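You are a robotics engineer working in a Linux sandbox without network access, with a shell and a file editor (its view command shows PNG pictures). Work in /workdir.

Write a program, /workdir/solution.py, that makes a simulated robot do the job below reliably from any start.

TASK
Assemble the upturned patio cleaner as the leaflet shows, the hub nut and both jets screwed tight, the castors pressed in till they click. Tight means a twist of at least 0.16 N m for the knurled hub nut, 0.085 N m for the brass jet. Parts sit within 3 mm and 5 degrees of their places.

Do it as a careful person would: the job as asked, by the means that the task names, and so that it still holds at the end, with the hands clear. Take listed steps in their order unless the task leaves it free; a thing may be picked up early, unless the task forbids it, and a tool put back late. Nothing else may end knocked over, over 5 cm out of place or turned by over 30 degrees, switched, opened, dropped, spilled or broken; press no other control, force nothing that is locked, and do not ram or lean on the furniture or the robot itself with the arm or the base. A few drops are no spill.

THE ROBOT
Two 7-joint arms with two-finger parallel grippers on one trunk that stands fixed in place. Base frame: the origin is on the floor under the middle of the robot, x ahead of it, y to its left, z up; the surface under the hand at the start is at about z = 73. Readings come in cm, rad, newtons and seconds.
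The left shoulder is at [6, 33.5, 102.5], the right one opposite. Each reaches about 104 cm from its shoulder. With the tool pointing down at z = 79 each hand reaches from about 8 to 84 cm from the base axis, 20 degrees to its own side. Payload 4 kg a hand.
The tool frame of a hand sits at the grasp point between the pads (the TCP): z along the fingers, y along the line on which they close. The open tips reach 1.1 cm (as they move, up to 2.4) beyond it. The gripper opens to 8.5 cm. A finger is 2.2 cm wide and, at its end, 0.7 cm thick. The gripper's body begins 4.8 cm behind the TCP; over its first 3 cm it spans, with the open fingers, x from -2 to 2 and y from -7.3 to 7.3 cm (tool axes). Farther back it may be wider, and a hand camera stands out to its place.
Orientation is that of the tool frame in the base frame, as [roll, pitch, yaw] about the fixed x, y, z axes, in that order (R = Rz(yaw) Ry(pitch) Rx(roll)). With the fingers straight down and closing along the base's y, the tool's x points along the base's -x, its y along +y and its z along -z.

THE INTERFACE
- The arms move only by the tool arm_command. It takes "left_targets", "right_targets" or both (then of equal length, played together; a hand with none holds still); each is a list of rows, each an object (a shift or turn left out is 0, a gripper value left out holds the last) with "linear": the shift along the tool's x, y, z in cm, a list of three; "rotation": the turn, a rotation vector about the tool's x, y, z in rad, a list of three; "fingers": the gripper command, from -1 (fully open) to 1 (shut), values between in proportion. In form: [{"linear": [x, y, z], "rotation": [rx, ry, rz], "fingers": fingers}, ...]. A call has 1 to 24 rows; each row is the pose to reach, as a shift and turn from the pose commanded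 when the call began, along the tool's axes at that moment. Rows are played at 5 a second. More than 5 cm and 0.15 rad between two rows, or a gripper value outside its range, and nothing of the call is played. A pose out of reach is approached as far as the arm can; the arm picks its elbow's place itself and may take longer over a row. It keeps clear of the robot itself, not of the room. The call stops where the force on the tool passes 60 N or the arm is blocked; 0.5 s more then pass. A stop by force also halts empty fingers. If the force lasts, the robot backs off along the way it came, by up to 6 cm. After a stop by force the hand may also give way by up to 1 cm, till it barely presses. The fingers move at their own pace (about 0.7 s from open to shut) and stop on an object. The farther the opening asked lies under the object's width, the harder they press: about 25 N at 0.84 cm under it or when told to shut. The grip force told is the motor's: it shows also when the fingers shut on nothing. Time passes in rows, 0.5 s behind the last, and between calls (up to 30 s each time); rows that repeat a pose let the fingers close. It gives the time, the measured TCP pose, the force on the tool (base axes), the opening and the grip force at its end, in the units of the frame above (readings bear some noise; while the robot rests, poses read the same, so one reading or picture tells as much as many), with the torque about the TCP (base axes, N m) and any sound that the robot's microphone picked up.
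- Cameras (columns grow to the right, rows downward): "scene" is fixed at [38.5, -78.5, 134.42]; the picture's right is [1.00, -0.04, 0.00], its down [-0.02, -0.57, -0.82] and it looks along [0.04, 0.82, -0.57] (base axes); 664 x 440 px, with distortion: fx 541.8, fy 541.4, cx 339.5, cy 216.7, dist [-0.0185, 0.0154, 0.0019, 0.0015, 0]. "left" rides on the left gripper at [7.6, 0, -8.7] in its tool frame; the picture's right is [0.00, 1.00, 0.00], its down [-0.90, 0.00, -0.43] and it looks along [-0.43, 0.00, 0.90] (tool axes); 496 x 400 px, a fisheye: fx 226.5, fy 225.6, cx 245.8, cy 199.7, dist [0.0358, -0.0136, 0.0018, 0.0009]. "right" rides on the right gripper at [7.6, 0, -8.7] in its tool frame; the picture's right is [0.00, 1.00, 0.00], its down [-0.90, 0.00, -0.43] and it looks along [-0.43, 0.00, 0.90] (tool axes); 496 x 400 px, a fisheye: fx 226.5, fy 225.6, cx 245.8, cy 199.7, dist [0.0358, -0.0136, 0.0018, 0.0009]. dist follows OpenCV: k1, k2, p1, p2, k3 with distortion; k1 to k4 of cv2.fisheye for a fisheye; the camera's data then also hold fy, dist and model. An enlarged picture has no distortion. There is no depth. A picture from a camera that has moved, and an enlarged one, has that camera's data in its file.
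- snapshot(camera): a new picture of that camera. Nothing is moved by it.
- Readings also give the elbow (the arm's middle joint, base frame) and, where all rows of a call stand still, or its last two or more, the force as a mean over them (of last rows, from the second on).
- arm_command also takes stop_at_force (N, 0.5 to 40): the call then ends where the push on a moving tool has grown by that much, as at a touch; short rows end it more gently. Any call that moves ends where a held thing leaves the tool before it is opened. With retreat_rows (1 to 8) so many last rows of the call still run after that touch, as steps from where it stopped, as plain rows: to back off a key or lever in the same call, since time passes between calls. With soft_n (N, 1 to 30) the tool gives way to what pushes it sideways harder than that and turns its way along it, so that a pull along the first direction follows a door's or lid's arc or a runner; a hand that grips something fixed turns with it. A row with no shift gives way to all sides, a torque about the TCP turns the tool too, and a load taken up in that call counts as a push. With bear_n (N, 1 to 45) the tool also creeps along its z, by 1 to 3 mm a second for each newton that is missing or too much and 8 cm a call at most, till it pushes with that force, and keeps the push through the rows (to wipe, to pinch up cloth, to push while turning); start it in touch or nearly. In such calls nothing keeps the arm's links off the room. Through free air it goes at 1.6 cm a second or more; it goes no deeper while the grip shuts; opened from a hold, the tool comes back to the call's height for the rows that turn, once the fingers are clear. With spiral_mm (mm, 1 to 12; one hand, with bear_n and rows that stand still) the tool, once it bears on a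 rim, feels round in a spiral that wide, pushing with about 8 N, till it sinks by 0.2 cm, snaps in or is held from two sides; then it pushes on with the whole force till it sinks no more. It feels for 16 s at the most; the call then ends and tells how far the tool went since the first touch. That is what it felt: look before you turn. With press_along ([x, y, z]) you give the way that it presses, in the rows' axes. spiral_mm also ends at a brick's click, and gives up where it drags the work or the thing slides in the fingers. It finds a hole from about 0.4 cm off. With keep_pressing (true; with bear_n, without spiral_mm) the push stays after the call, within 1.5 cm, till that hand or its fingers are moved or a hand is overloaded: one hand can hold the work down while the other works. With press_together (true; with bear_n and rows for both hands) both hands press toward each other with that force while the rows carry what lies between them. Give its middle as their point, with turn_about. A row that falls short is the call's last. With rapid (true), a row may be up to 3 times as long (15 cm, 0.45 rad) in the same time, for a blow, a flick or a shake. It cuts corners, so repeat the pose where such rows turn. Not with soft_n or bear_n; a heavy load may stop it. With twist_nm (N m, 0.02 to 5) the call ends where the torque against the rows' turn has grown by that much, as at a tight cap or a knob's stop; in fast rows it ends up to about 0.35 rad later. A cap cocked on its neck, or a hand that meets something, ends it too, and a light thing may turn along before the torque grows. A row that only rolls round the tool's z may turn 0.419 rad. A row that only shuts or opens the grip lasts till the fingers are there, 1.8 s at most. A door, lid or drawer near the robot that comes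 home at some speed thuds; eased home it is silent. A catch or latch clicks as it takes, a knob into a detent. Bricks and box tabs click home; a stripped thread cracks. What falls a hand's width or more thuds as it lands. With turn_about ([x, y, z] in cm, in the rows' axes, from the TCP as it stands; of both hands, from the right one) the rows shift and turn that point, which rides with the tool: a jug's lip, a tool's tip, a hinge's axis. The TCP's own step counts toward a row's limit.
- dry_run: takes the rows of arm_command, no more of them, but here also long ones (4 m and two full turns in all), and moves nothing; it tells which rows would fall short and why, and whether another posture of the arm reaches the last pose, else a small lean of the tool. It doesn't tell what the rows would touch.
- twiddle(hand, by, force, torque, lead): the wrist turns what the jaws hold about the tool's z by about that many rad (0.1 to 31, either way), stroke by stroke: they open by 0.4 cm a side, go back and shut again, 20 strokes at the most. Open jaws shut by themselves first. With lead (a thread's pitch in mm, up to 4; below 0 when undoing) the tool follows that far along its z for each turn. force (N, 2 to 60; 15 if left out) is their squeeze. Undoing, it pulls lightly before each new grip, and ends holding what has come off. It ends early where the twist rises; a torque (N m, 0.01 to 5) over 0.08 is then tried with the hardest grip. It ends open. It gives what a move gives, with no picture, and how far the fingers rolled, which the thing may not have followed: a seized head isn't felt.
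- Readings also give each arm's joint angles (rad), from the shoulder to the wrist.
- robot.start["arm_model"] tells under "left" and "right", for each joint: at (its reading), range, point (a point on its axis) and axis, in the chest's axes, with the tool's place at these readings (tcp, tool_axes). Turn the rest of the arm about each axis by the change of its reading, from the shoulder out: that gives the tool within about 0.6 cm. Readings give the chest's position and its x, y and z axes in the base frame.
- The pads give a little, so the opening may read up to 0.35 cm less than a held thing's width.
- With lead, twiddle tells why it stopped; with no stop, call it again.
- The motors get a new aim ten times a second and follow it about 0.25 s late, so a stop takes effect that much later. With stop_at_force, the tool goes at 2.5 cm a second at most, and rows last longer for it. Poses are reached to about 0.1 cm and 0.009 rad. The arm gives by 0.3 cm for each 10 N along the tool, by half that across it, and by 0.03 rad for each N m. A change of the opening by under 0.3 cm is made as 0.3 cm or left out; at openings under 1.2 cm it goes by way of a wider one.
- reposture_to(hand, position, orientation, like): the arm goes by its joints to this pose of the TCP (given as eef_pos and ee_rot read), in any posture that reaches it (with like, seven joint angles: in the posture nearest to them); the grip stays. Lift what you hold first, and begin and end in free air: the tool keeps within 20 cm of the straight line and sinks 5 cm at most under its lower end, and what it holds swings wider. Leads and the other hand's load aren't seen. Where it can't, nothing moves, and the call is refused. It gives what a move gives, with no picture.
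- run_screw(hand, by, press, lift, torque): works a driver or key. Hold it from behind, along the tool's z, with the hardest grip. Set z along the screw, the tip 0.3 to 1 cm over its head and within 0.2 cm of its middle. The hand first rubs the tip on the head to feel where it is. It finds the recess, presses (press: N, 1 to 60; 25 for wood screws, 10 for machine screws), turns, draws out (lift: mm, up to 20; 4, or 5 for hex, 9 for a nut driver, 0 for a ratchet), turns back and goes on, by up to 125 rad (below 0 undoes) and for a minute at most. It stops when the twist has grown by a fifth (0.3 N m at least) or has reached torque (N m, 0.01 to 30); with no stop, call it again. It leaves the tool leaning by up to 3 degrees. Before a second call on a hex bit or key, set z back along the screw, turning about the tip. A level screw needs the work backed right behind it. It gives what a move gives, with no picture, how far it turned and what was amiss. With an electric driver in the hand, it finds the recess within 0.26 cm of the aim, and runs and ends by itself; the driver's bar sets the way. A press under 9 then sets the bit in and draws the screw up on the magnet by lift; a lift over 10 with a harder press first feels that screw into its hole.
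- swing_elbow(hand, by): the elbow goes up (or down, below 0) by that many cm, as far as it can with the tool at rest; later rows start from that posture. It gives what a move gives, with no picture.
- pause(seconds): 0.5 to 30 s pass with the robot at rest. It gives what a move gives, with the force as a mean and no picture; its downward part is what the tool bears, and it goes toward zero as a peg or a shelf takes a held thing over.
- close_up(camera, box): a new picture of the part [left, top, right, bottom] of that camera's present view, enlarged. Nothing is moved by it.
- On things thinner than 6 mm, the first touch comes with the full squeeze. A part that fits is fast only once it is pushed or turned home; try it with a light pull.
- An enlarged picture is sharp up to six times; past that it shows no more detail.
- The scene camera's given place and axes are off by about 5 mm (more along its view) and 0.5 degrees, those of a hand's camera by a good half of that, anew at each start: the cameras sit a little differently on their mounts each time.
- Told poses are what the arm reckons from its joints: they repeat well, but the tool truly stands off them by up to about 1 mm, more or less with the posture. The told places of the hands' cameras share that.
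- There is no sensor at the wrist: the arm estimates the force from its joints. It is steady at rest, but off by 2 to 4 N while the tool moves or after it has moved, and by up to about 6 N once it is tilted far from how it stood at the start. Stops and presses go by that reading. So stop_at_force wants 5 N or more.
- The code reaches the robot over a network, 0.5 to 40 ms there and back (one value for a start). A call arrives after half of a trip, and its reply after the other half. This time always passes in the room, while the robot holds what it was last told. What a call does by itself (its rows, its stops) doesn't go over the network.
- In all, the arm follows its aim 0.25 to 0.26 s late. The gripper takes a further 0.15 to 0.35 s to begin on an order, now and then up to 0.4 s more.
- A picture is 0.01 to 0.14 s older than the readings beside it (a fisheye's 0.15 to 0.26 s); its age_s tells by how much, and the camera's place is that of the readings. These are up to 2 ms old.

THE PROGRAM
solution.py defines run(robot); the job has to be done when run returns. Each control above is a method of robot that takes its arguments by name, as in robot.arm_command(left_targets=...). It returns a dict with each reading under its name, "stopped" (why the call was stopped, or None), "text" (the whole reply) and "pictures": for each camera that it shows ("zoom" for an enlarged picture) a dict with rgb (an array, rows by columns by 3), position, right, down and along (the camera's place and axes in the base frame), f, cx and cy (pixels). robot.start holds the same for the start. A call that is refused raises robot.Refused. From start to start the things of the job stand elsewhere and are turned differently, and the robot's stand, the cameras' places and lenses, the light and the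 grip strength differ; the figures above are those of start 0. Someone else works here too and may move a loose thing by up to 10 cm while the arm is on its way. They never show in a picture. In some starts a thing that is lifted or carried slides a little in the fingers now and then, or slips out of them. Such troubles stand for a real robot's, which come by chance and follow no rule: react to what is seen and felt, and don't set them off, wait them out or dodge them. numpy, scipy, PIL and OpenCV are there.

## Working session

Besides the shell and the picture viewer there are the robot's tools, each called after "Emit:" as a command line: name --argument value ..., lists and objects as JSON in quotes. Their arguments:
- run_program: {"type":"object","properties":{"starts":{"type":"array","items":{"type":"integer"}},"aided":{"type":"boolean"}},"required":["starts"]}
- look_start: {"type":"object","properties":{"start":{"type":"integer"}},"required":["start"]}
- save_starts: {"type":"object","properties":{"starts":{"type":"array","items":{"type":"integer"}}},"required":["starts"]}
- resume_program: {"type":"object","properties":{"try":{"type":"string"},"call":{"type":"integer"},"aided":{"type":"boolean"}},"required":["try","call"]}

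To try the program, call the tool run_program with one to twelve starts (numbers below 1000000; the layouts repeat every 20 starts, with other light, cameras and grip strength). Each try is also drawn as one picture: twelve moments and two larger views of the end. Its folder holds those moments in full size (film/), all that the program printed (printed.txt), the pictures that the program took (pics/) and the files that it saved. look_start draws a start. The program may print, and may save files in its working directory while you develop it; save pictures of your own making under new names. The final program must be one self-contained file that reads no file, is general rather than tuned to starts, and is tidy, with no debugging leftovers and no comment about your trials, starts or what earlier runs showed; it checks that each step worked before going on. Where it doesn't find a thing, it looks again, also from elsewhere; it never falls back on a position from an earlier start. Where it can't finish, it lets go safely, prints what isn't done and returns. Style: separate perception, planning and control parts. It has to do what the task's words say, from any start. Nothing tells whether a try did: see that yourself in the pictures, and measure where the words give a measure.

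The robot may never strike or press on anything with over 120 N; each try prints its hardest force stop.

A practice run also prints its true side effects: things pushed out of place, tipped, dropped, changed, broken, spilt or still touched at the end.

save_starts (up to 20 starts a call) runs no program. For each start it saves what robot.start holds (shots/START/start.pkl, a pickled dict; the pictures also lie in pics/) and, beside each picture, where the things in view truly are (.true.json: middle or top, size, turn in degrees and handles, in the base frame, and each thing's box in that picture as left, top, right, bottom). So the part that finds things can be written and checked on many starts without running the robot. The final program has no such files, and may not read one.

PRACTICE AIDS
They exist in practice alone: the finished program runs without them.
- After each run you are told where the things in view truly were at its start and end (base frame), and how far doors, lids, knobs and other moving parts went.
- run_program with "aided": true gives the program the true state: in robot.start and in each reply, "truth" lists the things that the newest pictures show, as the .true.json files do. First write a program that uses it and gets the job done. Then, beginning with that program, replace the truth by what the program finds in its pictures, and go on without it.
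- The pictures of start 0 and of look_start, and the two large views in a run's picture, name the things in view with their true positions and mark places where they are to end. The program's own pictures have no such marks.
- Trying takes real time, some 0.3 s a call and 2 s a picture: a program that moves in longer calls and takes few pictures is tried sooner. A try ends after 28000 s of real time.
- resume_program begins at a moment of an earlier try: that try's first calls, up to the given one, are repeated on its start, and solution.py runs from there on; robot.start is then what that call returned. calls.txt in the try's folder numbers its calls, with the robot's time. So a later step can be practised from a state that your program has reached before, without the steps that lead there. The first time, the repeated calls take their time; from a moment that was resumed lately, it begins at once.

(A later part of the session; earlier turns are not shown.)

```bash
cd /workdir; ls; wc -l src/* dev/hooks.py; cat src/a_geometry* src/b_solids* src/c_models*
```

```text
dev
pics
runs
shots
solution.py
src
start0
tools
  130 src/a_geometry.py
  154 src/b_solids.py
  214 src/c_models.py
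  206 src/d_vision.py
  319 src/e_perception.py
   66 src/f_kinematics.py
  219 src/g_planning.py
  174 src/h_control.py
  437 src/i_task.py
  123 dev/hooks.py
 2042 total
import copy
import dataclasses
import functools
import itertools
import math

import cv2
import numpy as np
from scipy.spatial.transform import Rotation

# ======================================================================================
# Geometry
# ======================================================================================

UP = np.array([0.0, 0.0, 1.0])


def unit(vector):
    return vector / np.maximum(np.linalg.norm(vector, axis=-1, keepdims=True), 1e-9)


def rotation(vector):
    return cv2.Rodrigues(np.asarray(vector, float))[0]


def rotation_vector(matrix):
    return Rotation.from_matrix(matrix[:3, :3]).as_rotvec()


def frame(position=(0, 0, 0), axes=None):
    pose = np.eye(4)
    pose[:3, 3] = position
    if axes is not None:
        pose[:3, :3] = axes[:3, :3]
    return pose


def shift(x=0.0, y=0.0, z=0.0):
    return frame((x, y, z))


def turn(x=0.0, y=0.0, z=0.0):
    return frame(axes=rotation((x, y, z)))


def inverse(pose):
    return frame(-pose[:3, :3].T @ pose[:3, 3], pose[:3, :3].T)


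def apply(pose, points):
    return np.asarray(points, float) @ pose[:3, :3].T + pose[:3, 3]


def nudged(pose, step):
    """The pose shifted by step[:3] and turned about its origin by step[3:], in outer axes."""
    return frame(pose[:3, 3] + step[:3], rotation(step[3:]) @ pose[:3, :3])


def difference(pose, origin):
    """The step that nudges origin to pose."""
    return np.r_[pose[:3, 3] - origin[:3, 3], rotation_vector(pose[:3, :3] @ origin[:3, :3].T)]


def distance(pose, other):
    return float(np.linalg.norm(pose[:3, 3] - other[:3, 3]))


def angle_between(pose, other):
    return float(np.linalg.norm(difference(pose, other)[3:]))


def raised(pose, height):
    return shift(z=height) @ pose


def pointing_down(position, yaw):
    """A tool pose with the fingers straight down; at yaw 0 its camera is on the robot's side."""
    return shift(*position) @ turn(z=yaw) @ turn(y=math.pi)


def heading(vector):
    return math.atan2(vector[1], vector[0])


def level(angle):
    return np.array([math.cos(angle), math.sin(angle), 0.0])


def lean(pose):
    """The angle between a pose's z axis and the vertical."""
    return math.acos(np.clip(pose[2, 2], -1, 1))


def wrap(angle, period=2 * math.pi):
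    return (angle + period / 2) % period - period / 2


def swing(start, end):
    """The shortest turn that takes one direction to another."""
    axis = np.cross(start, end)
    size = np.linalg.norm(axis)
    if size < 1e-6:
        axis = np.cross(start, (0.6, 0.8, 0.0))
    return frame(axes=rotation(unit(axis) * math.atan2(size, np.dot(start, end))))


def ring(radius, count, phase=0.0):
    angles = phase + np.arange(count) * 2 * math.pi / count
    return radius * np.c_[np.cos(angles), np.sin(angles)]


def rectangle(half_x, half_y):
    return np.array([(half_x, half_y), (-half_x, half_y), (-half_x, -half_y), (half_x, -half_y)])




def grid(*axes):
    """All combinations of the given coordinates, one to a row."""
    return np.stack(np.meshgrid(*axes, indexing="ij"), -1).reshape(-1, len(axes))


def span(low, high, spacing):
    return np.linspace(low, high, math.ceil((high - low) / spacing) + 1)


def box_faces(low, high, spacing):
    """Points on the faces of a box."""
    points = grid(*(span(start, end, spacing) for start, end in zip(low, high)))
    return points[(np.isclose(points, low) | np.isclose(points, high)).any(1)]


class Section:
    """A filled plane figure that tells quickly whether points lie in it."""

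    def __init__(self, outline, hole=None):
        self.low = outline.min(0) - 0.1
        self.cell = max(0.01, np.ptp(outline, axis=0).max() / 800)
        columns, rows = np.ceil((outline.max(0) + 0.1 - self.low) / self.cell).astype(int)
        mask = np.zeros((rows, columns), np.uint8)
        for figure, value in ((outline, 1), (hole, 0)):
            if figure is not None:
                cv2.fillPoly(mask, [np.round((figure - self.low) / self.cell).astype(np.int32)], value)
        self.mask = cv2.erode(mask, np.ones((5, 5), np.uint8)).astype(bool)

    def holds(self, first, second):
        rows, columns = self.mask.shape
        column = np.clip((first - self.low[0]) / self.cell + 0.5, 0, columns - 1).astype(int)
        row = np.clip((second - self.low[1]) / self.cell + 0.5, 0, rows - 1).astype(int)
        return self.mask[row, column]


def straight_edge(start, end, spacing):
    start, end = np.asarray(start, float), np.asarray(end, float)
    count = max(1, round(np.linalg.norm(end - start) / spacing))
    points = start + np.outer((np.arange(count) + 0.5) / count, end - start)
    return points, np.tile(unit(end - start), (count, 1))


class Lathe:
    """A solid turned about z. Its profile lists (radius, z); marks are circles drawn on it."""

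    def __init__(self, profile, place=None, marks=()):
        self.profile = np.array(profile, float)
        self.place = np.eye(4) if place is None else place
        self.circles = [corner for corner in list(profile) + list(marks) if corner[0] > 0]
        radius = self.profile[:, 0].max()
        self.bounds = np.array([(-radius, -radius, self.profile[:, 1].min()),
                                (radius, radius, self.profile[:, 1].max())])

    def section(self):
        return Section(np.where(self.profile == 0, (-0.1, 0), self.profile))

    def holds(self, points):
        return self.section.holds(np.hypot(points[..., 0], points[..., 1]), points[..., 2])

    def edges(self, eye, spacing):
        for radius, z in self.circles:
            around = ring(1, max(8, round(2 * math.pi * radius / spacing)))
            yield (np.c_[radius * around, np.full(len(around), z)],
                   np.c_[-around[:, 1], around[:, 0], np.zeros(len(around))])
        for (r0, z0), (r1, z1) in zip(self.profile[:-1], self.profile[1:]):
            if z1 - z0 < 0.15 or min(r0, r1) <= 0:
                continue
            cosine = (r0 + (r1 - r0) * (eye[2] - z0) / (z1 - z0)) / max(math.hypot(*eye[:2]), 1e-6)
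            if abs(cosine) < 0.95:
                for side in (-1, 1):
                    outward = level(heading(eye) + side * math.acos(cosine))
                    yield straight_edge(r0 * outward + z0 * UP, r1 * outward + z1 * UP, spacing)


class Prism:
    """A plane outline, perhaps with a hole, drawn out along z from bottom to top."""

    def __init__(self, outline, bottom, top, place=None, hole=None):
        self.figures = [np.array(figure, float) for figure in (outline, hole) if figure is not None]
        self.place = np.eye(4) if place is None else place
        self.bounds = np.array([(*self.figures[0].min(0), bottom), (*self.figures[0].max(0), top)])

    def section(self):
        return Section(*self.figures)

    def holds(self, points):
        bottom, top = self.bounds[:, 2]
        between = (points[..., 2] > bottom + 0.02) & (points[..., 2] < top - 0.02)
        return between & self.section.holds(points[..., 0], points[..., 1])

    def edges(self, eye, spacing):
        bottom, top = self.bounds[:, 2]
        for figure in self.figures:
            for corner, following in zip(figure, np.roll(figure, -1, 0)):
                yield straight_edge((*corner, bottom), (*corner, top), spacing)
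                for z in (bottom, top):
                    yield straight_edge((*corner, z), (*following, z), spacing)


class Strokes:
    """Straight lines that are seen but hide nothing."""

    def __init__(self, lines):
        self.lines = np.array(lines, float)
        self.place = np.eye(4)
        self.bounds = np.zeros((2, 3))

    def edges(self, eye, spacing):
        for start, end in self.lines:
            yield straight_edge(start, end, spacing)


class Shape:
    """A rigid thing made of solids."""

    def __init__(self, *solids):
        self.solids = solids

    def edges(self, eye, spacing):
        """Points on all creases and on the outlines seen from eye, with their directions."""
        points, tangents = [], []
        for solid in self.solids:
            for along, tangent in solid.edges(apply(inverse(solid.place), eye), spacing):
                points.append(apply(solid.place, along))
                tangents.append(tangent @ solid.place[:3, :3].T)
        return np.vstack(points), np.vstack(tangents)

    def placed(self, pose):
        """Copies of its solids, moved by a pose."""
        solids = [copy.copy(solid) for solid in self.solids]
        for solid in solids:
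            solid.place = pose @ solid.place
        return solids

    def cloud(self):
        """Points that fill the shape."""
        clouds = [self.edges(100 * UP, 0.15)[0]]
        for solid in self.solids:
            points = grid(*(span(low + 0.05, high - 0.05, 0.16) for low, high in solid.bounds.T if high > low))
            if points.shape[1] == 3:
                clouds.append(apply(solid.place, points[solid.holds(points)]))
        return np.vstack(clouds)

    def hides(self, points, eye):
        """Which of the points this shape hides from eye."""
        hidden = np.zeros(len(points), bool)
        for solid in self.solids:
            back = inverse(solid.place)
            start = apply(back, points)
            way = apply(back, eye) - start
            length = np.linalg.norm(way, axis=1)
            way = way / length[:, None]
            crossings = (solid.bounds[:, None] - start) / np.where(abs(way) < 1e-9, 1e-9, way)
            enter = np.maximum(crossings.min(0).max(1), 0.03)
            leave = np.minimum(crossings.max(0).min(1), length)
            rays = np.flatnonzero((enter < leave) & ~hidden)
            if len(rays):
                depth = (leave - enter)[rays]
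                steps = np.linspace(0, 1, int(np.clip(depth.max() / 0.12, 8, 60)))
                reach = enter[rays, None] + depth[:, None] * steps
                hidden[rays] = solid.holds(start[rays, None] + reach[..., None] * way[rays, None]).any(1)
        return hidden




# ======================================================================================
# What the things look like (cm; z runs up from each part's lowest face as it is fitted)
# ======================================================================================

TABLE = 73.0
DECK_FLOOR = 0.35
DECK_WALL = 10.8
QUARTER = math.pi / 2


@dataclasses.dataclass(eq=False)
class Grip:
    """Two faces to hold a part by. The frame lies midway between them, its y across them."""

    place: np.ndarray
    width: float
    patch: tuple


@dataclasses.dataclass(eq=False)
class Kind:
    """A sort of thing: its shape, spots of its colour, and the ways it can rest and be held."""

    name: str
    shape: Shape
    tint: str
    spots: np.ndarray
    rests: list
    perches: list = ()
    grips: list = ()
    tilts: tuple = (0.0, -0.25, 0.25)
    keep_off: float = 0.0
    wobble: float = 0.01

    def middle(self):
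        return (self.shape.cloud.min(0) + self.shape.cloud.max(0)) / 2

    def radius(self):
        return np.linalg.norm(self.shape.cloud - self.middle, axis=1).max()


TURNING_TILTS = (0.0, *(sign * tilt for tilt in (0.3, 0.61, 0.785, 0.96) for sign in (-1, 1)))


def yaws(count, period=2 * math.pi):
    return [turn(z=period * index / count) for index in range(count)]


def all_round(rest, count):
    return [yaw @ rest for yaw in yaws(count)]


def spots(radius, *heights):
    return np.vstack([np.c_[ring(radius, 10), np.full(10, z)] for z in heights])


def round_grips(radius, bottom, top, count=24):
    return [Grip(yaw @ shift(z=(bottom + top) / 2), 2 * radius, (0.0, (top - bottom) / 2))
            for yaw in yaws(count, math.pi)]


def on_edge(radius, height):
    return shift(z=radius) @ turn(x=QUARTER) @ shift(z=-height / 2)


def upside_down(height):
    return shift(z=height) @ turn(x=math.pi)


BEARING = Kind(
    "ball bearing",
    Shape(Lathe([(0.75, 0), (1.6, 0), (1.6, 1.18), (1.52, 1.26), (0.83, 1.26), (0.75, 1.18)],
                marks=[(1.03, 1.26), (1.33, 1.26)])),
    "red", spots(1.18, 1.27), rests=[np.eye(4)], grips=round_grips(1.6, 0.1, 1.2, 12), keep_off=0.68)

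COLLAR = Kind(
    "blue collar",
    Shape(Lathe([(0.75, 0), (1.4, 0), (1.4, 0.72), (1.344, 0.776), (0.83, 0.776), (0.75, 0.7)])),
    "blue", spots(1.08, 0.79), rests=[np.eye(4)], grips=round_grips(1.4, 0.05, 0.72, 12), keep_off=0.15)

BOSSES = [side @ shift(7.8) for side in yaws(2)]
BAR = Kind(
    "spray bar",
    Shape(Prism(rectangle(1.44, 1.14), 0, 1.18, hole=rectangle(0.63, 0.43)),
          *(Lathe([(0, 0), (0.97, 0), (0.97, 1.2), (0.685, 1.2), (0.585, 1.1), (0.585, 0.37), (0, 0.37)], boss)
            for boss in BOSSES),
          *(Lathe([(0, 1.3), (0.52, 1.3), (0.52, 7), (0, 7)], side @ shift(z=0.57) @ turn(y=QUARTER))
            for side in yaws(2))),
    "bare", np.array([(x, 0, 1.2) for x in (-8.6, -7, -4, -1, 1, 4, 7, 8.6)]), rests=yaws(60, math.pi),
    grips=[Grip(shift(z=0.59), 2.28, (1.0, 0.55))], keep_off=0.25)

NUT = Kind(
    "hub nut",
    Shape(Lathe([(0, 0), (1.38, 0), (1.38, 1.26), (1.21, 1.47), (0, 1.47)])),
    "gleam", spots(0.5, 1.48), rests=[np.eye(4)],
    grips=round_grips(1.39, 0.05, 1.25, 12), tilts=(0.0,), keep_off=0.3)

JET = Kind(
    "brass jet",
    Shape(Lathe([(0, 0), (0.43, 0), (0.53, 0.1), (0.53, 0.63), (0, 0.63)]),
          Prism(ring(0.925, 6), 0.63, 1.6),
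          Lathe([(0, 1.6), (0.46, 1.6), (0.46, 1.95), (0, 1.95)])),
    "brass", np.c_[ring(0.82, 6, math.pi / 6).repeat(2, 0), np.tile((0.9, 1.35), 6)],
    rests=all_round(on_edge(0.8, 1.95), 30),
    grips=[Grip(yaw @ shift(z=1.115), width, (half, 0.48))
           for yaw, (width, half) in zip(yaws(6, math.pi), [(1.6, 0.4), (1.85, 0.0)] * 3)],
    tilts=TURNING_TILTS, keep_off=0.1)

WHEEL = shift(-0.81, 0, 4.31) @ turn(x=QUARTER)
FORK = [(-0.81, 2.62), (0.77, 2.62), (-0.44, 4.81), (-1.12, 4.8), (-1.31, 4.21)]
CASTOR = Kind(
    "castor",
    Shape(Lathe([(0, 0), (0.3, 0), (0.395, 0.1), (0.395, 2.05), (1.11, 2.05), (1.11, 2.62), (0, 2.62)],
                marks=[(0.395, 0.41), (0.395, 0.645)]),
          Lathe([(0, -0.63), (1.35, -0.63), (1.5, -0.45), (1.5, 0.45), (1.35, 0.63), (0, 0.63)], WHEEL,
                marks=[(0.91, 0.635), (0.91, -0.635)]),
          Prism(FORK, 0.77, 0.905, turn(x=QUARTER)), Prism(FORK, -0.905, -0.77, turn(x=QUARTER))),
    "red", apply(WHEEL, spots(0.74, 0.65, -0.65)),
    rests=[rest for side in (-0.085, math.pi + 0.085)
           for rest in all_round(shift(z=0.935) @ turn(x=-0.03 - QUARTER) @ turn(z=side) @ shift(0.6, 0, -2.9), 36)],
    perches=all_round(shift(z=0.15), 24),
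    grips=[Grip(shift(*WHEEL[:3, 3]) @ turn(z=QUARTER), 3.0, (0.42, 0.0))],
    tilts=TURNING_TILTS, keep_off=2.9, wobble=0.12)

RACK = Kind(
    "castor rack",
    Shape(Prism(rectangle(10.15, 1.7), 0, 2.18), Prism(rectangle(11.58, 1.7), 0, 0.1),
          *(Lathe([(0.43, 2.18), (0.43, 2.181)], shift(x)) for x in (-8.4, -2.8, 2.8, 8.4)),
          *(Lathe([(0, 0.1), (0.5, 0.1), (0.5, 0.5), (0, 0.5)], shift(x)) for x in (-10.9, 10.9))),
    "wood", grid(np.arange(-9.5, 10, 3.8), (-1.1, 1.1), (2.2,)), rests=yaws(60, math.pi))

LUGS = [turn(z=math.pi / 4) @ side @ shift(14.0) for side in yaws(4)]
BOWL = Lathe([(0, 0), (11.05, 0), (11.05, 4.47), (11.27, 4.47), (11.27, 5.65), (10.85, 5.65),
              (DECK_WALL, DECK_FLOOR), (0, DECK_FLOOR)])
HUB = [Lathe([(0, DECK_FLOOR), (2.2, DECK_FLOOR), (2.2, 1.63), (2.1, 1.73), (1.72, 1.73), (1.62, 1.63), (1.62, 1.15),
              (0.733, 1.15), (0.733, 3.13), (0.633, 3.23), (0, 3.23)]),
       Prism(rectangle(0.585, 0.38), 3.23, 4.35),
       Lathe([(0, 4.35), (0.387, 4.35), (0.387, 5.43), (0, 5.43)])]
SOCKETS = [solid for lug in LUGS for solid in (
    Lathe([(0.42, 0.52), (0.99, 0.52), (0.99, 2.92), (0.5, 2.92), (0.42, 2.84)], lug),
    Prism(rectangle(1.1, 0.685), 0.98, 2.26, lug @ shift(-1.95)))]
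DECK = Kind("deck", Shape(BOWL, *HUB, *SOCKETS),
            "bare", spots(6.0, DECK_FLOOR + 0.05), rests=yaws(45, QUARTER))
ROUND_OF_DECK = dataclasses.replace(DECK, shape=Shape(BOWL), rests=[np.eye(4)])


@dataclasses.dataclass(eq=False)
class Seat:
    """A part's place in the deck's frame.

    The part may first touch when it is entry above it, and rests slack above it until it is fastened.
    """

    kind: Kind
    place: np.ndarray
    entry: float
    slack: float = 0.0
    twist: float = 0.0

    @property
    def swings(self):
        """Whether it goes along with the bar's play on the spindle's key."""
        return self.kind in (BAR, JET)


BAR_HEIGHT = 3.28
THREAD_LEAD_MM = 1.25
STEPS = [[Seat(BEARING, shift(z=1.2), entry=4.3)],
         [Seat(COLLAR, shift(z=2.48), entry=3.0)],
         [Seat(BAR, shift(z=BAR_HEIGHT), entry=2.2)],
         [Seat(NUT, shift(z=4.5), entry=1.0, slack=0.75, twist=0.24)],
         [Seat(JET, boss @ shift(z=BAR_HEIGHT + 0.52), entry=0.75, slack=0.42, twist=0.13) for boss in BOSSES],
         [Seat(CASTOR, shift(*lug[:2, 3], 0.92), entry=2.05, slack=0.12) for lug in LUGS]]


FINGER_LINES = [((x0, side * y0, z0), (x1, side * y1, z1)) for side in (-1, 1) for x0, y0, z0, x1, y1, z1 in [
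    (1.1, 4.421, -2.595, 1.1, 4.421, 0.454), (1.1, 4.921, -2.595, 1.1, 4.921, 0.454),
    (1.1, 4.421, -2.595, 1.1, 4.921, -2.595), (1.0, 4.421, 0.955, 1.0, 4.921, 0.955),
    (-0.5, 4.266, 1.154, 0.5, 4.266, 1.154), (-1.1, 4.266, -2.446, -1.1, 4.266, 0.454)]]
OPEN = 8.5
PAD_HALF_WIDTH = 1.1
HAND_BOXES = [((-2.2, -7.4, -10.0), (2.2, 7.4, -4.8)), ((5.9, -1.8, -12.0), (10.1, 1.8, -8.1)),
              ((-5.7, -4.3, -13.0), (6.0, 4.3, -8.1)), ((-5.0, -7.0, -17.5), (8.3, 7.0, -13.0)),
              ((-5.0, -5.0, -36.0), (5.0, 5.0, -17.5))]


def tip_depth(gap):
    """How far the finger tips reach beyond the tool's origin at this opening."""
    return float(np.interp(gap, (0, 1.05, 2.1, 3.25, 4.25, 5.9, 8.5), (2.38, 2.41, 2.4, 2.3, 2.2, 1.88, 1.1)))


def finger_boxes(gap):
    """Boxes, in the tool's frame, round both fingers' pads, backs and knuckles."""
    tip, inner = tip_depth(gap), gap / 2
    for half, near, far, top, end in ((PAD_HALF_WIDTH, 0.0, 0.7, 3.75, 0.0), (0.75, 0.7, 1.4, 3.75, 0.55),
                                      (1.5, 0.0, 3.2, 6.0, 3.75), (2.0, 0.0, 4.3, 7.3, 5.6)):
        yield (-half, inner + near, tip - top), (half, inner + far, tip - end)
        yield (-half, -inner - far, tip - top), (half, -inner - near, tip - end)


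def finger_corners(gap):
    return [grid(*zip(low, high)) for low, high in finger_boxes(gap)]


@functools.cache
def hand_points(*gaps):
    """Points on the hand and wrist, with the fingers at each of these openings."""
    return np.vstack([*(box_faces(low, high, 0.55 if high[2] > 0 else 1.1)
                        for gap in gaps for low, high in finger_boxes(gap)),
                      *(box_faces(low, high, 2.0) for low, high in HAND_BOXES)])
```

```bash
cd /workdir; cat src/d_vision* src/e_perception*
```

```text
# ======================================================================================
# Perception: matching shapes to pictures
# ======================================================================================

def camera_pose(picture):
    axes = np.c_[picture["right"], picture["down"], picture["along"]]
    return frame(picture["position"], Rotation.from_matrix(axes).as_matrix())


class View:
    """An enlarged picture from a hand's camera, with the fields that shapes are matched to."""

    def __init__(self, picture, mount=None, covers=()):
        self.rgb = np.asarray(picture["rgb"], np.uint8)
        self.pose = camera_pose(picture) @ (np.eye(4) if mount is None else mount)
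        self.focal = picture["f"]
        self.centre = np.array([picture["cx"], picture["cy"]])
        self.clear = np.zeros(self.rgb.shape[:2], np.uint8)
        self.clear[3:-3, 3:-3] = 1
        for corners in covers:
            self.paint(self.clear, corners, 0, 0.04)

    @property
    def eye(self):
        return self.pose[:3, 3]

    def project(self, points):
        local = apply(inverse(self.pose), points)
        return self.focal * local[..., :2] / np.maximum(local[..., 2:], 0.5) + self.centre

    def at_height(self, pixels, z):
        """Where the rays of these pixels meet a level plane."""
        flat = (np.asarray(pixels, float) - self.centre) / self.focal
        rays = np.concatenate([flat, np.ones_like(flat[..., :1])], -1) @ self.pose[:3, :3].T
        return self.eye + rays * (z - self.eye[2]) / np.minimum(rays[..., 2:], -1e-3)

    def scale(self, pose, points):
        """Pixels for each centimetre at the middle of some points in a pose's frame."""
        return self.focal / max(np.dot(apply(pose, points.mean(0)) - self.eye, self.pose[:3, 2]), 1.0)

    def shows(self, points):
        return sample(self.clear, self.project(points)) > 0

    def paint(self, mask, points, value, border):
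        """Fill the outline of some points, and a border in cm round it, in a mask of the picture."""
        outline = cv2.convexHull(np.clip(self.project(points), -1e4, 1e4).round().astype(np.int32))
        cv2.fillConvexPoly(mask, outline, value)
        cv2.polylines(mask, [outline], True, value, max(1, round(2 * border * self.scale(np.eye(4), points))))

    def tints(self):
        """Masks of the colours that tell the things apart."""
        smooth = cv2.GaussianBlur(self.rgb.astype(np.float32), (0, 0), 1.0)
        red, green, blue = np.moveaxis(np.log(smooth + 12), 2, 0)
        warm, cool = red - green, blue - green
        table = (warm + cool < -0.14) & (warm > -0.35) & (warm < 0.06) & (cool > -0.45) & (cool < -0.04)
        brass = (cool < -0.42) & (warm > -0.1) & (warm < 0.5)
        masks = {"table": table,
                 "red": (warm > 0.25) & (cool > -0.2 - 0.1 * warm),
                 "blue": (cool > 0.18) & (warm < 0),
                 "brass": brass,
                 "gleam": brass | (smooth[..., :2].min(2) > 238),
                 "wood": (warm > 0.12) & (cool < -0.28),
                 "bare": ~table & (abs(warm) < 0.25) & (abs(cool) < 0.25)}
        return {name: mask.astype(np.uint8) for name, mask in masks.items()}

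    def field(self, blur):
        """The picture's edges, smeared over about this many pixels."""
        return smeared_edges(self, 0.8 * 1.3 ** max(0, round(math.log(blur / 0.8, 1.3))))


def sample(image, pixels):
    """The image's values between its pixels; zero outside it."""
    grid = np.asarray(pixels, np.float32).reshape(-1, 2)
    padded = np.concatenate([grid, np.zeros((-len(grid) % 1024, 2), np.float32)]).reshape(-1, 1024, 2)
    values = cv2.remap(image, padded, None, cv2.INTER_LINEAR)
    return values.reshape(-1, *image.shape[2:])[:len(grid)].reshape(*pixels.shape[:-1], *image.shape[2:])


@functools.lru_cache(32)
def smeared_edges(view, blur):
    return cv2.GaussianBlur(thin_edges(view), (0, 0), blur) * (2.5 * blur)


@functools.lru_cache(16)
def thin_edges(view):
    """Edges one pixel wide and of like weight, as vectors at twice the angle of their normals."""
    image = np.log(cv2.GaussianBlur(view.rgb.astype(np.float32), (0, 0), 0.9) + 25)
    across, downward = cv2.Scharr(image, -1, 1, 0) / 32, cv2.Scharr(image, -1, 0, 1) / 32
    doubled = np.dstack([(across ** 2 - downward ** 2).mean(2), (2 * across * downward).mean(2)])
    energy = np.hypot(doubled[..., 0], doubled[..., 1])
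    angle = 0.5 * np.arctan2(doubled[..., 1], doubled[..., 0])
    step = np.dstack([np.cos(angle), np.sin(angle)])
    grid = np.dstack(np.indices(energy.shape, np.float32)[::-1])
    ahead, behind = (cv2.remap(energy, grid + sign * step, None, cv2.INTER_LINEAR) for sign in (1, -1))
    crest = (energy >= ahead) & (energy > behind)
    floor = max(8 * np.median(energy), 0.012 ** 2)
    return (doubled * (crest / (energy + floor))[..., None]).astype(np.float32)


def in_sight(points, pose, view, screens):
    """Which points, given in the pose's frame, lie in the picture and behind none of the screens."""
    kept = view.shows(apply(pose, points))
    for shape, place in screens:
        if kept.any():
            back = inverse(place)
            kept[kept] = ~shape.hides(apply(back @ pose, points[kept]), apply(back, view.eye))
    return kept


def visible_edges(shape, pose, view, spacing, screens=()):
    """The shape's edge points and directions, in its own frame, that the view can show."""
    points, tangents = shape.edges(apply(inverse(pose), view.eye), spacing)
    kept = in_sight(points, pose, view, [(shape, pose), *screens])
    return points[kept], tangents[kept]


def image_edges(view, pose, points, tangents):
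    """Pixels, normals and doubled normals of edge points, and how much of their length shows."""
    pixels = view.project(apply(pose, points))
    along = (view.project(apply(pose, points + 0.01 * tangents)) - pixels) * 100
    weight = np.minimum(np.linalg.norm(along, axis=1) / view.scale(pose, points), 1.0)
    normal = unit(along)[:, ::-1] * (1, -1)
    return pixels, normal, np.c_[normal[:, 0] ** 2 - normal[:, 1] ** 2, 2 * normal.prod(1)], weight


def edge_offsets(view, pose, points, tangents, reach):
    """For each edge point: how far the picture's edges draw it, in pixels, and how strongly."""
    pixels, normal, doubled, weight = image_edges(view, pose, points, tangents)
    reach = max(reach * view.scale(pose, points), 1.0)
    offsets = np.linspace(-2.5, 2.5, 17) * reach
    found = sample(view.field(reach / 4), pixels[:, None] + offsets[:, None] * normal[:, None])
    pull = np.maximum((found * doubled[:, None]).sum(2), 0) ** 2 * np.exp(-0.5 * (offsets / reach) ** 2)
    total = pull.sum(1)
    return normal, pull @ offsets / (total + 1e-6), weight * total / (total + 0.5)


def edge_equations(view, pose, points, tangents, reach):
    """Weighted rows that tie a small step of the pose to the offsets seen, in cm."""
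    normal, offsets, weight = edge_offsets(view, pose, points, tangents, reach)
    world = apply(pose, points)
    local = apply(inverse(view.pose), world)
    slope = np.c_[normal, -(normal * local[:, :2]).sum(1) / local[:, 2]] @ view.pose[:3, :3].T
    root = np.sqrt(weight)
    return (np.c_[slope, np.cross(world - pose[:3, 3], slope)] * root[:, None],
            offsets * local[:, 2] / view.focal * root)


def scan(shape, pose, views, offsets, blur, screens=(), spacing=0.12):
    """For each shift of the pose: the share of the visible edges that the pictures show in their places."""
    found, total = np.zeros(len(offsets)), 0.6 / spacing
    for view in views:
        points, tangents = visible_edges(shape, pose, view, spacing, screens)
        if len(points):
            _, _, doubled, weight = image_edges(view, pose, points, tangents)
            field = view.field(max(1.0, blur * view.scale(pose, points)))
            seen = sample(field, view.project(apply(pose, points) + offsets[:, None]))
            found += np.clip((seen * doubled).sum(2), -0.2, 0.8) @ weight / 0.8
            total += weight.sum()
    return found / total


def match(shape, pose, views, screens=(), spacing=0.12):
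    return scan(shape, pose, views, np.zeros((1, 3)), 0.025, screens, spacing)[0]


def tint_shares(kind, pose, views, offsets, screens=()):
    """For each shift of the pose: the share of the kind's visible spots that show its colour."""
    found, total = np.zeros(len(offsets)), 0
    for view in views:
        points = apply(pose, kind.spots[in_sight(kind.spots, pose, view, [(kind.shape, pose), *screens])])
        if len(points):
            found += sample(view.tints[kind.tint], view.project(points + offsets[:, None])).sum(1)
            total += len(points)
    return found / max(total, 1)


def refine(shape, pose, views, stiffness, reaches, screens=(), spacing=0.12, anchor=None, pivot=(0, 0, 0)):
    """Draw the pose to the pictures' edges. Stiffness (6 x 6, about the pivot) holds it to the anchor."""
    anchor = (pose if anchor is None else anchor) @ shift(*pivot)
    for reach in reaches:
        seen = [(view, *visible_edges(shape, pose, view, spacing, screens)) for view in views]
        seen = [(view, points - pivot, tangents) for view, points, tangents in seen if len(points)]
        pose = pose @ shift(*pivot)
        for _ in range(6 if seen else 0):
            rows, offsets = (np.concatenate(part) for part in
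                             zip(*(edge_equations(view, pose, *edges, reach) for view, *edges in seen)))
            trust = 1 / (4 * reach) ** 2
            step = np.linalg.solve(trust * rows.T @ rows + stiffness,
                                   trust * rows.T @ offsets - stiffness @ difference(pose, anchor))
            pose = nudged(pose, 1.3 * step)
        pose = pose @ inverse(shift(*pivot))
    return pose


def held_to(position, angles, axes=None):
    """The stiffness for these doubts of position and angle along the given axes."""
    stiffness = np.diag(1 / np.r_[position, angles] ** 2)
    if axes is None:
        return stiffness
    both = np.kron(np.eye(2), axes[:3, :3])
    return both @ stiffness @ both.T




# ======================================================================================
# Perception: finding the things
# ======================================================================================

def find_mount(views, tool):
    """How a hand's camera sits off its told place, from pictures of its own fingers."""
    told = views[0].pose
    fingers = Shape(Strokes(apply(inverse(told) @ tool, FINGER_LINES)))
    offsets = grid(span(-0.8, 0.8, 0.07), span(-0.8, 0.8, 0.07), span(-1.2, 1.2, 0.15)) @ told[:3, :3].T
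    guess = shift(*offsets[scan(fingers, told, views, offsets, 0.05, spacing=0.25).argmax()]) @ told
    seen = refine(fingers, guess, views, held_to((0.3, 0.3, 0.5), (0.003, 0.003, 0.003), told),
                  (0.05, 0.03, 0.02, 0.015), anchor=told)
    return inverse(seen) @ told, match(fingers, seen, views)


@dataclasses.dataclass(eq=False)
class Thing:
    kind: Kind
    pose: np.ndarray
    score: float = 1.0

    @property
    def middle(self):
        return apply(self.pose, self.kind.middle)

    @property
    def screen(self):
        return self.kind.shape, self.pose

    def away(self, point):
        """The level distance of its middle from a point."""
        return math.hypot(*(self.middle - point)[:2])


def surest(things):
    return max(things, key=lambda thing: thing.score)


def best_views(views, point, count):
    """The views that show a point, the largest and steepest first."""
    showing = [view for view in views if view.shows(point + 1.5 * np.c_[ring(1, 4), np.zeros(4)]).all()]
    return sorted(showing, key=lambda view: (10 + math.hypot(*(view.eye - point)[:2])) / view.focal)[:count]


def settle(kind, pose, views, screens=(), reaches=(0.15, 0.1, 0.06, 0.04, 0.025), doubt=0.4):
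    """The resting thing that the pictures show at or near this pose."""
    stiffness = held_to((doubt, doubt, 0.02 + kind.wobble), (kind.wobble, kind.wobble, 0.3))
    spacing = min(0.3, 0.05 * kind.radius)
    pose = refine(kind.shape, pose, views, stiffness, reaches, screens, spacing, pivot=kind.middle)
    tinted = tint_shares(kind, pose, views, np.zeros((1, 3)), screens)[0]
    return Thing(kind, pose, match(kind.shape, pose, views, screens, spacing) * min(1.0, tinted / 0.5))


def search(kind, views, tiles, reach, screens=(), count=1):
    """Things of a kind that rest within reach of the tiles' centres, the surest first."""
    steps = span(-reach, reach, 0.2 if kind.radius < 5 else 0.3)
    offsets = grid(steps, steps, [0.0])
    around = grid(*[span(-reach - 1.5, reach + 1.5, 0.25)] * 2, [1.2])
    guesses = []
    for centre in tiles:
        near = best_views(views, centre, count)
        if sum(sample(view.tints[kind.tint], view.project(centre + around)).sum() for view in near) < 4:
            continue
        for rest in [*kind.rests, *kind.perches]:
            pose = shift(*centre) @ rest
            likely = offsets[tint_shares(kind, pose, near, offsets) > (0.35 if kind.radius < 5 else 0.6)]
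            if len(likely):
                scores = scan(kind.shape, pose, near, likely, 0.16, spacing=min(0.6, 0.1 * kind.radius))
                guesses.append(Thing(kind, shift(*likely[scores.argmax()]) @ pose, scores.max()))
    tried, found = [], []
    for guess in sorted(guesses, key=lambda thing: -thing.score):
        rivals = [other for other in tried if other.away(guess.middle) < 0.7 * kind.radius]
        if guess.score > 0.2 and len(tried) < 60 and len(rivals) < 6 and all(
                guess.score > 0.7 * other.score for other in rivals):
            tried.append(guess)
            found.append(settle(kind, guess.pose, best_views(views, guess.middle, count), screens))
    return distinct(found)


def distinct(things):
    """The surest first, and none that overlaps a surer one."""
    kept = []
    for thing in sorted(things, key=lambda thing: -thing.score):
        if all(thing.away(other.middle) > min(2.0, thing.kind.radius) for other in kept):
            kept.append(thing)
    return kept


def find_deck(views, tiles):
    """The deck, but for the quarter turns that its four sockets leave open."""
    for bowl in search(ROUND_OF_DECK, views, tiles, 4.0, count=4)[:1]:
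        for deck in search(DECK, views, [bowl.pose[:3, 3]], 0.0, count=4)[:1]:
            if deck.score > 0.3:
                return deck
    return None


def find_held(kind, expected, tool, view):
    """The part between the fingers, which may have slid or swung on the pads from its expected pose."""
    offsets = grid(span(-1.2, 1.2, 0.1), [0.0], span(-1.2, 1.2, 0.1)) @ tool[:3, :3].T
    stiffness = held_to((0.4, 0.12, 0.4), (0.04, 0.15, 0.1), tool)
    pads = shift(*apply(tool, (0, 0, 1.6)))

    def fitted(guess):
        pose = refine(kind.shape, guess, [view], stiffness, (0.1, 0.06, 0.04, 0.025, 0.015, 0.015), spacing=0.08,
                      pivot=kind.grips[0].place[:3, 3])
        return Thing(kind, pose, match(kind.shape, pose, [view], spacing=0.08))

    best = fitted(expected)
    if best.score < 0.62:
        guesses = []
        for pitch, roll in itertools.product(span(-0.6, 0.6, 0.15), (-0.5, -0.25, 0.0, 0.25, 0.5)):
            pose = pads @ turn(*pitch * tool[:3, 1]) @ inverse(pads) @ expected @ turn(z=roll)
            scores = scan(kind.shape, pose, [view], offsets, 0.08, spacing=0.2)
            guesses.append(Thing(kind, shift(*offsets[scores.argmax()]) @ pose, scores.max()))
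        guesses.sort(key=lambda thing: -thing.score)
        best = surest([best, *(fitted(guess.pose) for guess in guesses[:5])])
    return best


def find_near(shape, expected, pivot, view, screens, reach):
    """The pose and match of a level shape that lies within reach of its expected pose."""
    offsets = grid(span(-reach, reach, 0.08), span(-reach, reach, 0.08), [0.0])
    scores = scan(shape, expected, [view], offsets, 0.06, screens, 0.15)
    pose = refine(shape, shift(*offsets[scores.argmax()]) @ expected, [view],
                  held_to((0.3, 0.3, 0.1), (0.006, 0.006, 0.02)), (0.08, 0.05, 0.03, 0.02, 0.015), screens, 0.1,
                  pivot=pivot)
    return pose, match(shape, pose, [view], screens, 0.1)


def find_seated(seat, home, yaw, view, screens):
    """The part that stands on a seat or over it, most likely turned by this yaw."""
    kind = seat.kind
    offsets = np.outer(span(-0.2, seat.entry + 0.3, 0.05), UP)

    def guessed(pose):
        scores = scan(kind.shape, pose, [view], offsets, 0.06, screens)
        return Thing(kind, shift(*offsets[scores.argmax()]) @ pose, scores.max())

    def fitted(guess):
        pose = refine(kind.shape, guess.pose, [view], held_to((0.15, 0.15, 0.4), (0.05, 0.05, 0.3)),
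                      (0.1, 0.06, 0.04, 0.025, 0.015), screens, 0.08)
        tinted = tint_shares(kind, pose, [view], np.zeros((1, 3)), screens)[0] if kind is not CASTOR else 1.0
        return Thing(kind, pose, match(kind.shape, pose, [view], screens, 0.08) * min(1.0, tinted / 0.3))

    best = fitted(guessed(home @ turn(z=yaw)))
    if kind is JET or kind is CASTOR and best.score < 0.55:
        guesses = [guessed(home @ other) for other in (yaws(4, math.pi / 3) if kind is JET else yaws(24))]
        best = surest([best, *map(fitted, sorted(guesses, key=lambda thing: -thing.score)[:3])])
    return best


MAP_CORNER = np.array([0.0, -70.0])
MAP_CELL = 0.2
MAP_SIZE = (500, 700)
LEAFLET_SLOPE = 1.45
LEAFLET_TOP = 28.0


def map_cells(points):
    cells = np.clip((points[..., :2] - MAP_CORNER) / MAP_CELL, 0, np.subtract(MAP_SIZE, 1)).astype(int)
    return cells[..., 0], cells[..., 1]


def disc(radius):
    return cv2.getStructuringElement(cv2.MORPH_ELLIPSE, (2 * round(radius) + 1,) * 2)


def find_clutter(views, things):
    """Upper bounds for the heights of all else on the table: what no picture shows to be free air."""
    step = 2
    cell = step * MAP_CELL
    cells = MAP_CORNER + grid(*(np.arange(size // step) + 0.5 for size in MAP_SIZE)) * cell
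    known = [apply(thing.pose, Shape(solid).edges(100 * UP, 1.0)[0])
             for thing in things for solid in thing.kind.shape.solids]

    def carved(standing, height, masks):
        kept = np.flatnonzero(standing)
        for view, busy in zip(views, masks):
            points = np.c_[cells[kept], np.full(len(kept), TABLE + height)]
            kept = kept[~view.shows(points) | (sample(busy, view.project(points)) > 0)]
        left = np.zeros(len(cells), np.uint8)
        left[kept] = 1
        return left.reshape(-1, MAP_SIZE[1] // step)

    covered = [1 - view.tints["table"] for view in views]
    for view, busy in zip(views, covered):
        for points in known:
            view.paint(busy, points, 0, 0.9)
    standing = cv2.morphologyEx(carved(np.ones(len(cells)), 0.2, covered), cv2.MORPH_CLOSE, disc(0.8 / cell))
    standing = cv2.morphologyEx(standing, cv2.MORPH_OPEN, disc(0.8 / cell))
    free, heights = standing == 0, 1.3 * standing
    tall = [cv2.morphologyEx(busy & ~view.tints["brass"], cv2.MORPH_OPEN, disc(3))
            for view, busy in zip(views, covered)]
    for low, high in itertools.pairwise((1.3, 2.5, 4.0, 6.0, 8.0, 10.0, 12.0)):
        standing = carved(standing, low, tall)
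        heights[cv2.morphologyEx(standing, cv2.MORPH_CLOSE, disc(1.5 / cell)) > 0] = high
    seen = free.any(0)
    heights[:int(np.median(free.argmax(0)[seen])) + 2] = 1.5
    far_edge = np.where(seen, len(free) - free[::-1].argmax(0), len(free))
    behind = (np.arange(len(free))[:, None] - far_edge + 1) * cell
    heights = np.where(behind > 0, np.minimum(LEAFLET_SLOPE * behind, LEAFLET_TOP), heights)
    return heights.repeat(step, 0).repeat(step, 1).astype(np.float32)


def tiles_over(low, high, reach):
    return grid(*(np.arange(start + reach, end + reach, 2 * reach) for start, end in zip(low, high)), [TABLE])


class Bench:
    """What is known of the things on the table. fitted holds each fitted part's pose in its seat's frame."""

    AREA = ((18.0, -45.0), (76.0, 51.0))

    def __init__(self):
        self.deck = None
        self.rack = []
        self.loose = []
        self.fitted = {}
        self.key_votes = 0.0
        self.bar_play = 0.0
        self.clutter = np.zeros(MAP_SIZE, np.float32)

    def place(self, seat):
        """A seat's pose in the deck's frame."""
        return turn(z=self.bar_play * seat.swings) @ seat.place

    def home(self, seat):
        return self.deck.pose @ self.place(seat)

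    def part_on(self, seat):
        return Thing(seat.kind, self.home(seat) @ self.fitted[seat])

    @property
    def things(self):
        return [self.deck, *self.rack, *map(self.part_on, self.fitted), *self.loose] if self.deck else []

    def ground(self, point):
        """The height of what a loose part would rest on there."""
        return TABLE + DECK_FLOOR * (self.deck.away(point) < DECK_WALL)

    def solids_on(self, seats):
        """The solids of the parts on these seats, in the deck's frame."""
        return [solid for seat in seats for solid in seat.kind.shape.placed(self.place(seat) @ self.fitted[seat])]

    def assembly(self, *without):
        """The hub, the sockets and the parts fitted so far, as one shape in the deck's frame."""
        return Shape(*HUB, *SOCKETS, *self.solids_on(seat for seat in self.fitted if seat not in without))

    def place_deck(self, views, tiles):
        """Find the deck among these tiles; tells whether it was there."""
        deck = find_deck(views, tiles)
        if deck is None:
            return False
        if self.deck:
            deck.pose = min((deck.pose @ yaw for yaw in yaws(4)), key=lambda pose: angle_between(pose, self.deck.pose))
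        self.deck = deck
        for view in best_views(views, deck.pose[:3, 3], 3):
            self.vote_on_key(find_near(self.assembly(), deck.pose, (0, 0, 3), view, [], 0.5)[0], view)
        return True

    def follow_deck(self, view, screens):
        """Follow the small slides and turns of deck and bar in a wide picture; tells whether they are still there."""
        swinging = [seat for seat in self.fitted if seat.swings]
        shape = Shape(BOWL, *self.assembly(*swinging).solids)
        flat = shift(*self.deck.pose[:2, 3], TABLE) @ turn(z=heading(self.deck.pose[:3, 0]))
        offsets = grid(span(-1.2, 1.2, 0.15), span(-1.2, 1.2, 0.15), [0.0])
        guesses = []
        for yaw in span(-0.06, 0.06, 0.03):
            scores = scan(shape, flat @ turn(z=yaw), [view], offsets, 0.1, screens, 0.4) - 0.15 * abs(yaw)
            guesses.append(Thing(DECK, shift(*offsets[scores.argmax()]) @ flat @ turn(z=yaw), scores.max()))
        pose = refine(shape, surest(guesses).pose, [view], held_to((0.4, 0.4, 0.04), (0.001, 0.001, 0.03)),
                      (0.12, 0.07, 0.04), screens, 0.3)
        self.deck.score = match(shape, pose, [view], screens, 0.3)
        if self.deck.score < 0.35:
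            return False
        self.deck.pose = pose
        if swinging:
            bar, screens = Shape(*self.solids_on(swinging)), [*screens, (shape, pose)]
            self.bar_play += max(span(-0.1, 0.1, 0.008) - self.bar_play, key=lambda yaw: scan(
                bar, pose @ turn(z=yaw), [view], np.zeros((1, 3)), 0.07, screens, 0.3)[0])
        return True

    def vote_on_key(self, pose, view, screens=()):
        """Weigh this picture's word on which way the spindle's key points, until the bar is on it."""
        if any(seat.swings for seat in self.fitted):
            return
        hub = Shape(*HUB, *self.solids_on(self.fitted))
        self.key_votes += match(hub, pose, [view], screens) - match(hub, pose @ turn(z=QUARTER), [view], screens)
        if self.key_votes < 0:
            self.deck.pose, self.key_votes = self.deck.pose @ turn(z=QUARTER), -self.key_votes

    def update(self, wide, close, wanted):
        """Find everything anew in a survey's wide and close pictures; wanted counts the loose parts by kind."""
        if not self.place_deck(wide, tiles_over(*self.AREA, 4.0)):
            return False
        if not self.rack:
            self.rack = [rack for rack in search(RACK, wide, tiles_over(*self.AREA, 6.0), 6.0)[:1] if rack.score > 0.5]
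        self.loose = []
        for kind, count in wanted.items():
            self.loose += self.find_loose(kind, count, wide if kind is BAR else close)
        self.clutter = find_clutter(wide, self.things)
        return True

    def find_loose(self, kind, count, views):
        reach = 6.0 if kind is BAR else 3.0
        screens = [thing.screen for thing in self.things if thing not in self.loose]
        taken = [thing for thing in self.things if thing.kind is kind]
        inside = self.deck.pose[:3, 3] + tiles_over((-12, -12), (12, 12), reach) + (DECK_FLOOR - TABLE) * UP
        found = []
        for tiles in ([tile for tile in tiles_over(*self.AREA, reach) if self.deck.away(tile) > 11 - reach], inside):
            if len(found) < count:
                found = distinct(found + [
                    thing for thing in search(kind, views, tiles, reach, screens)
                    if thing.score > (0.4 if kind is BAR else 0.45) and all(
                        thing.away(other.middle) > 2.0 for other in taken)])
        return found[:count]
```

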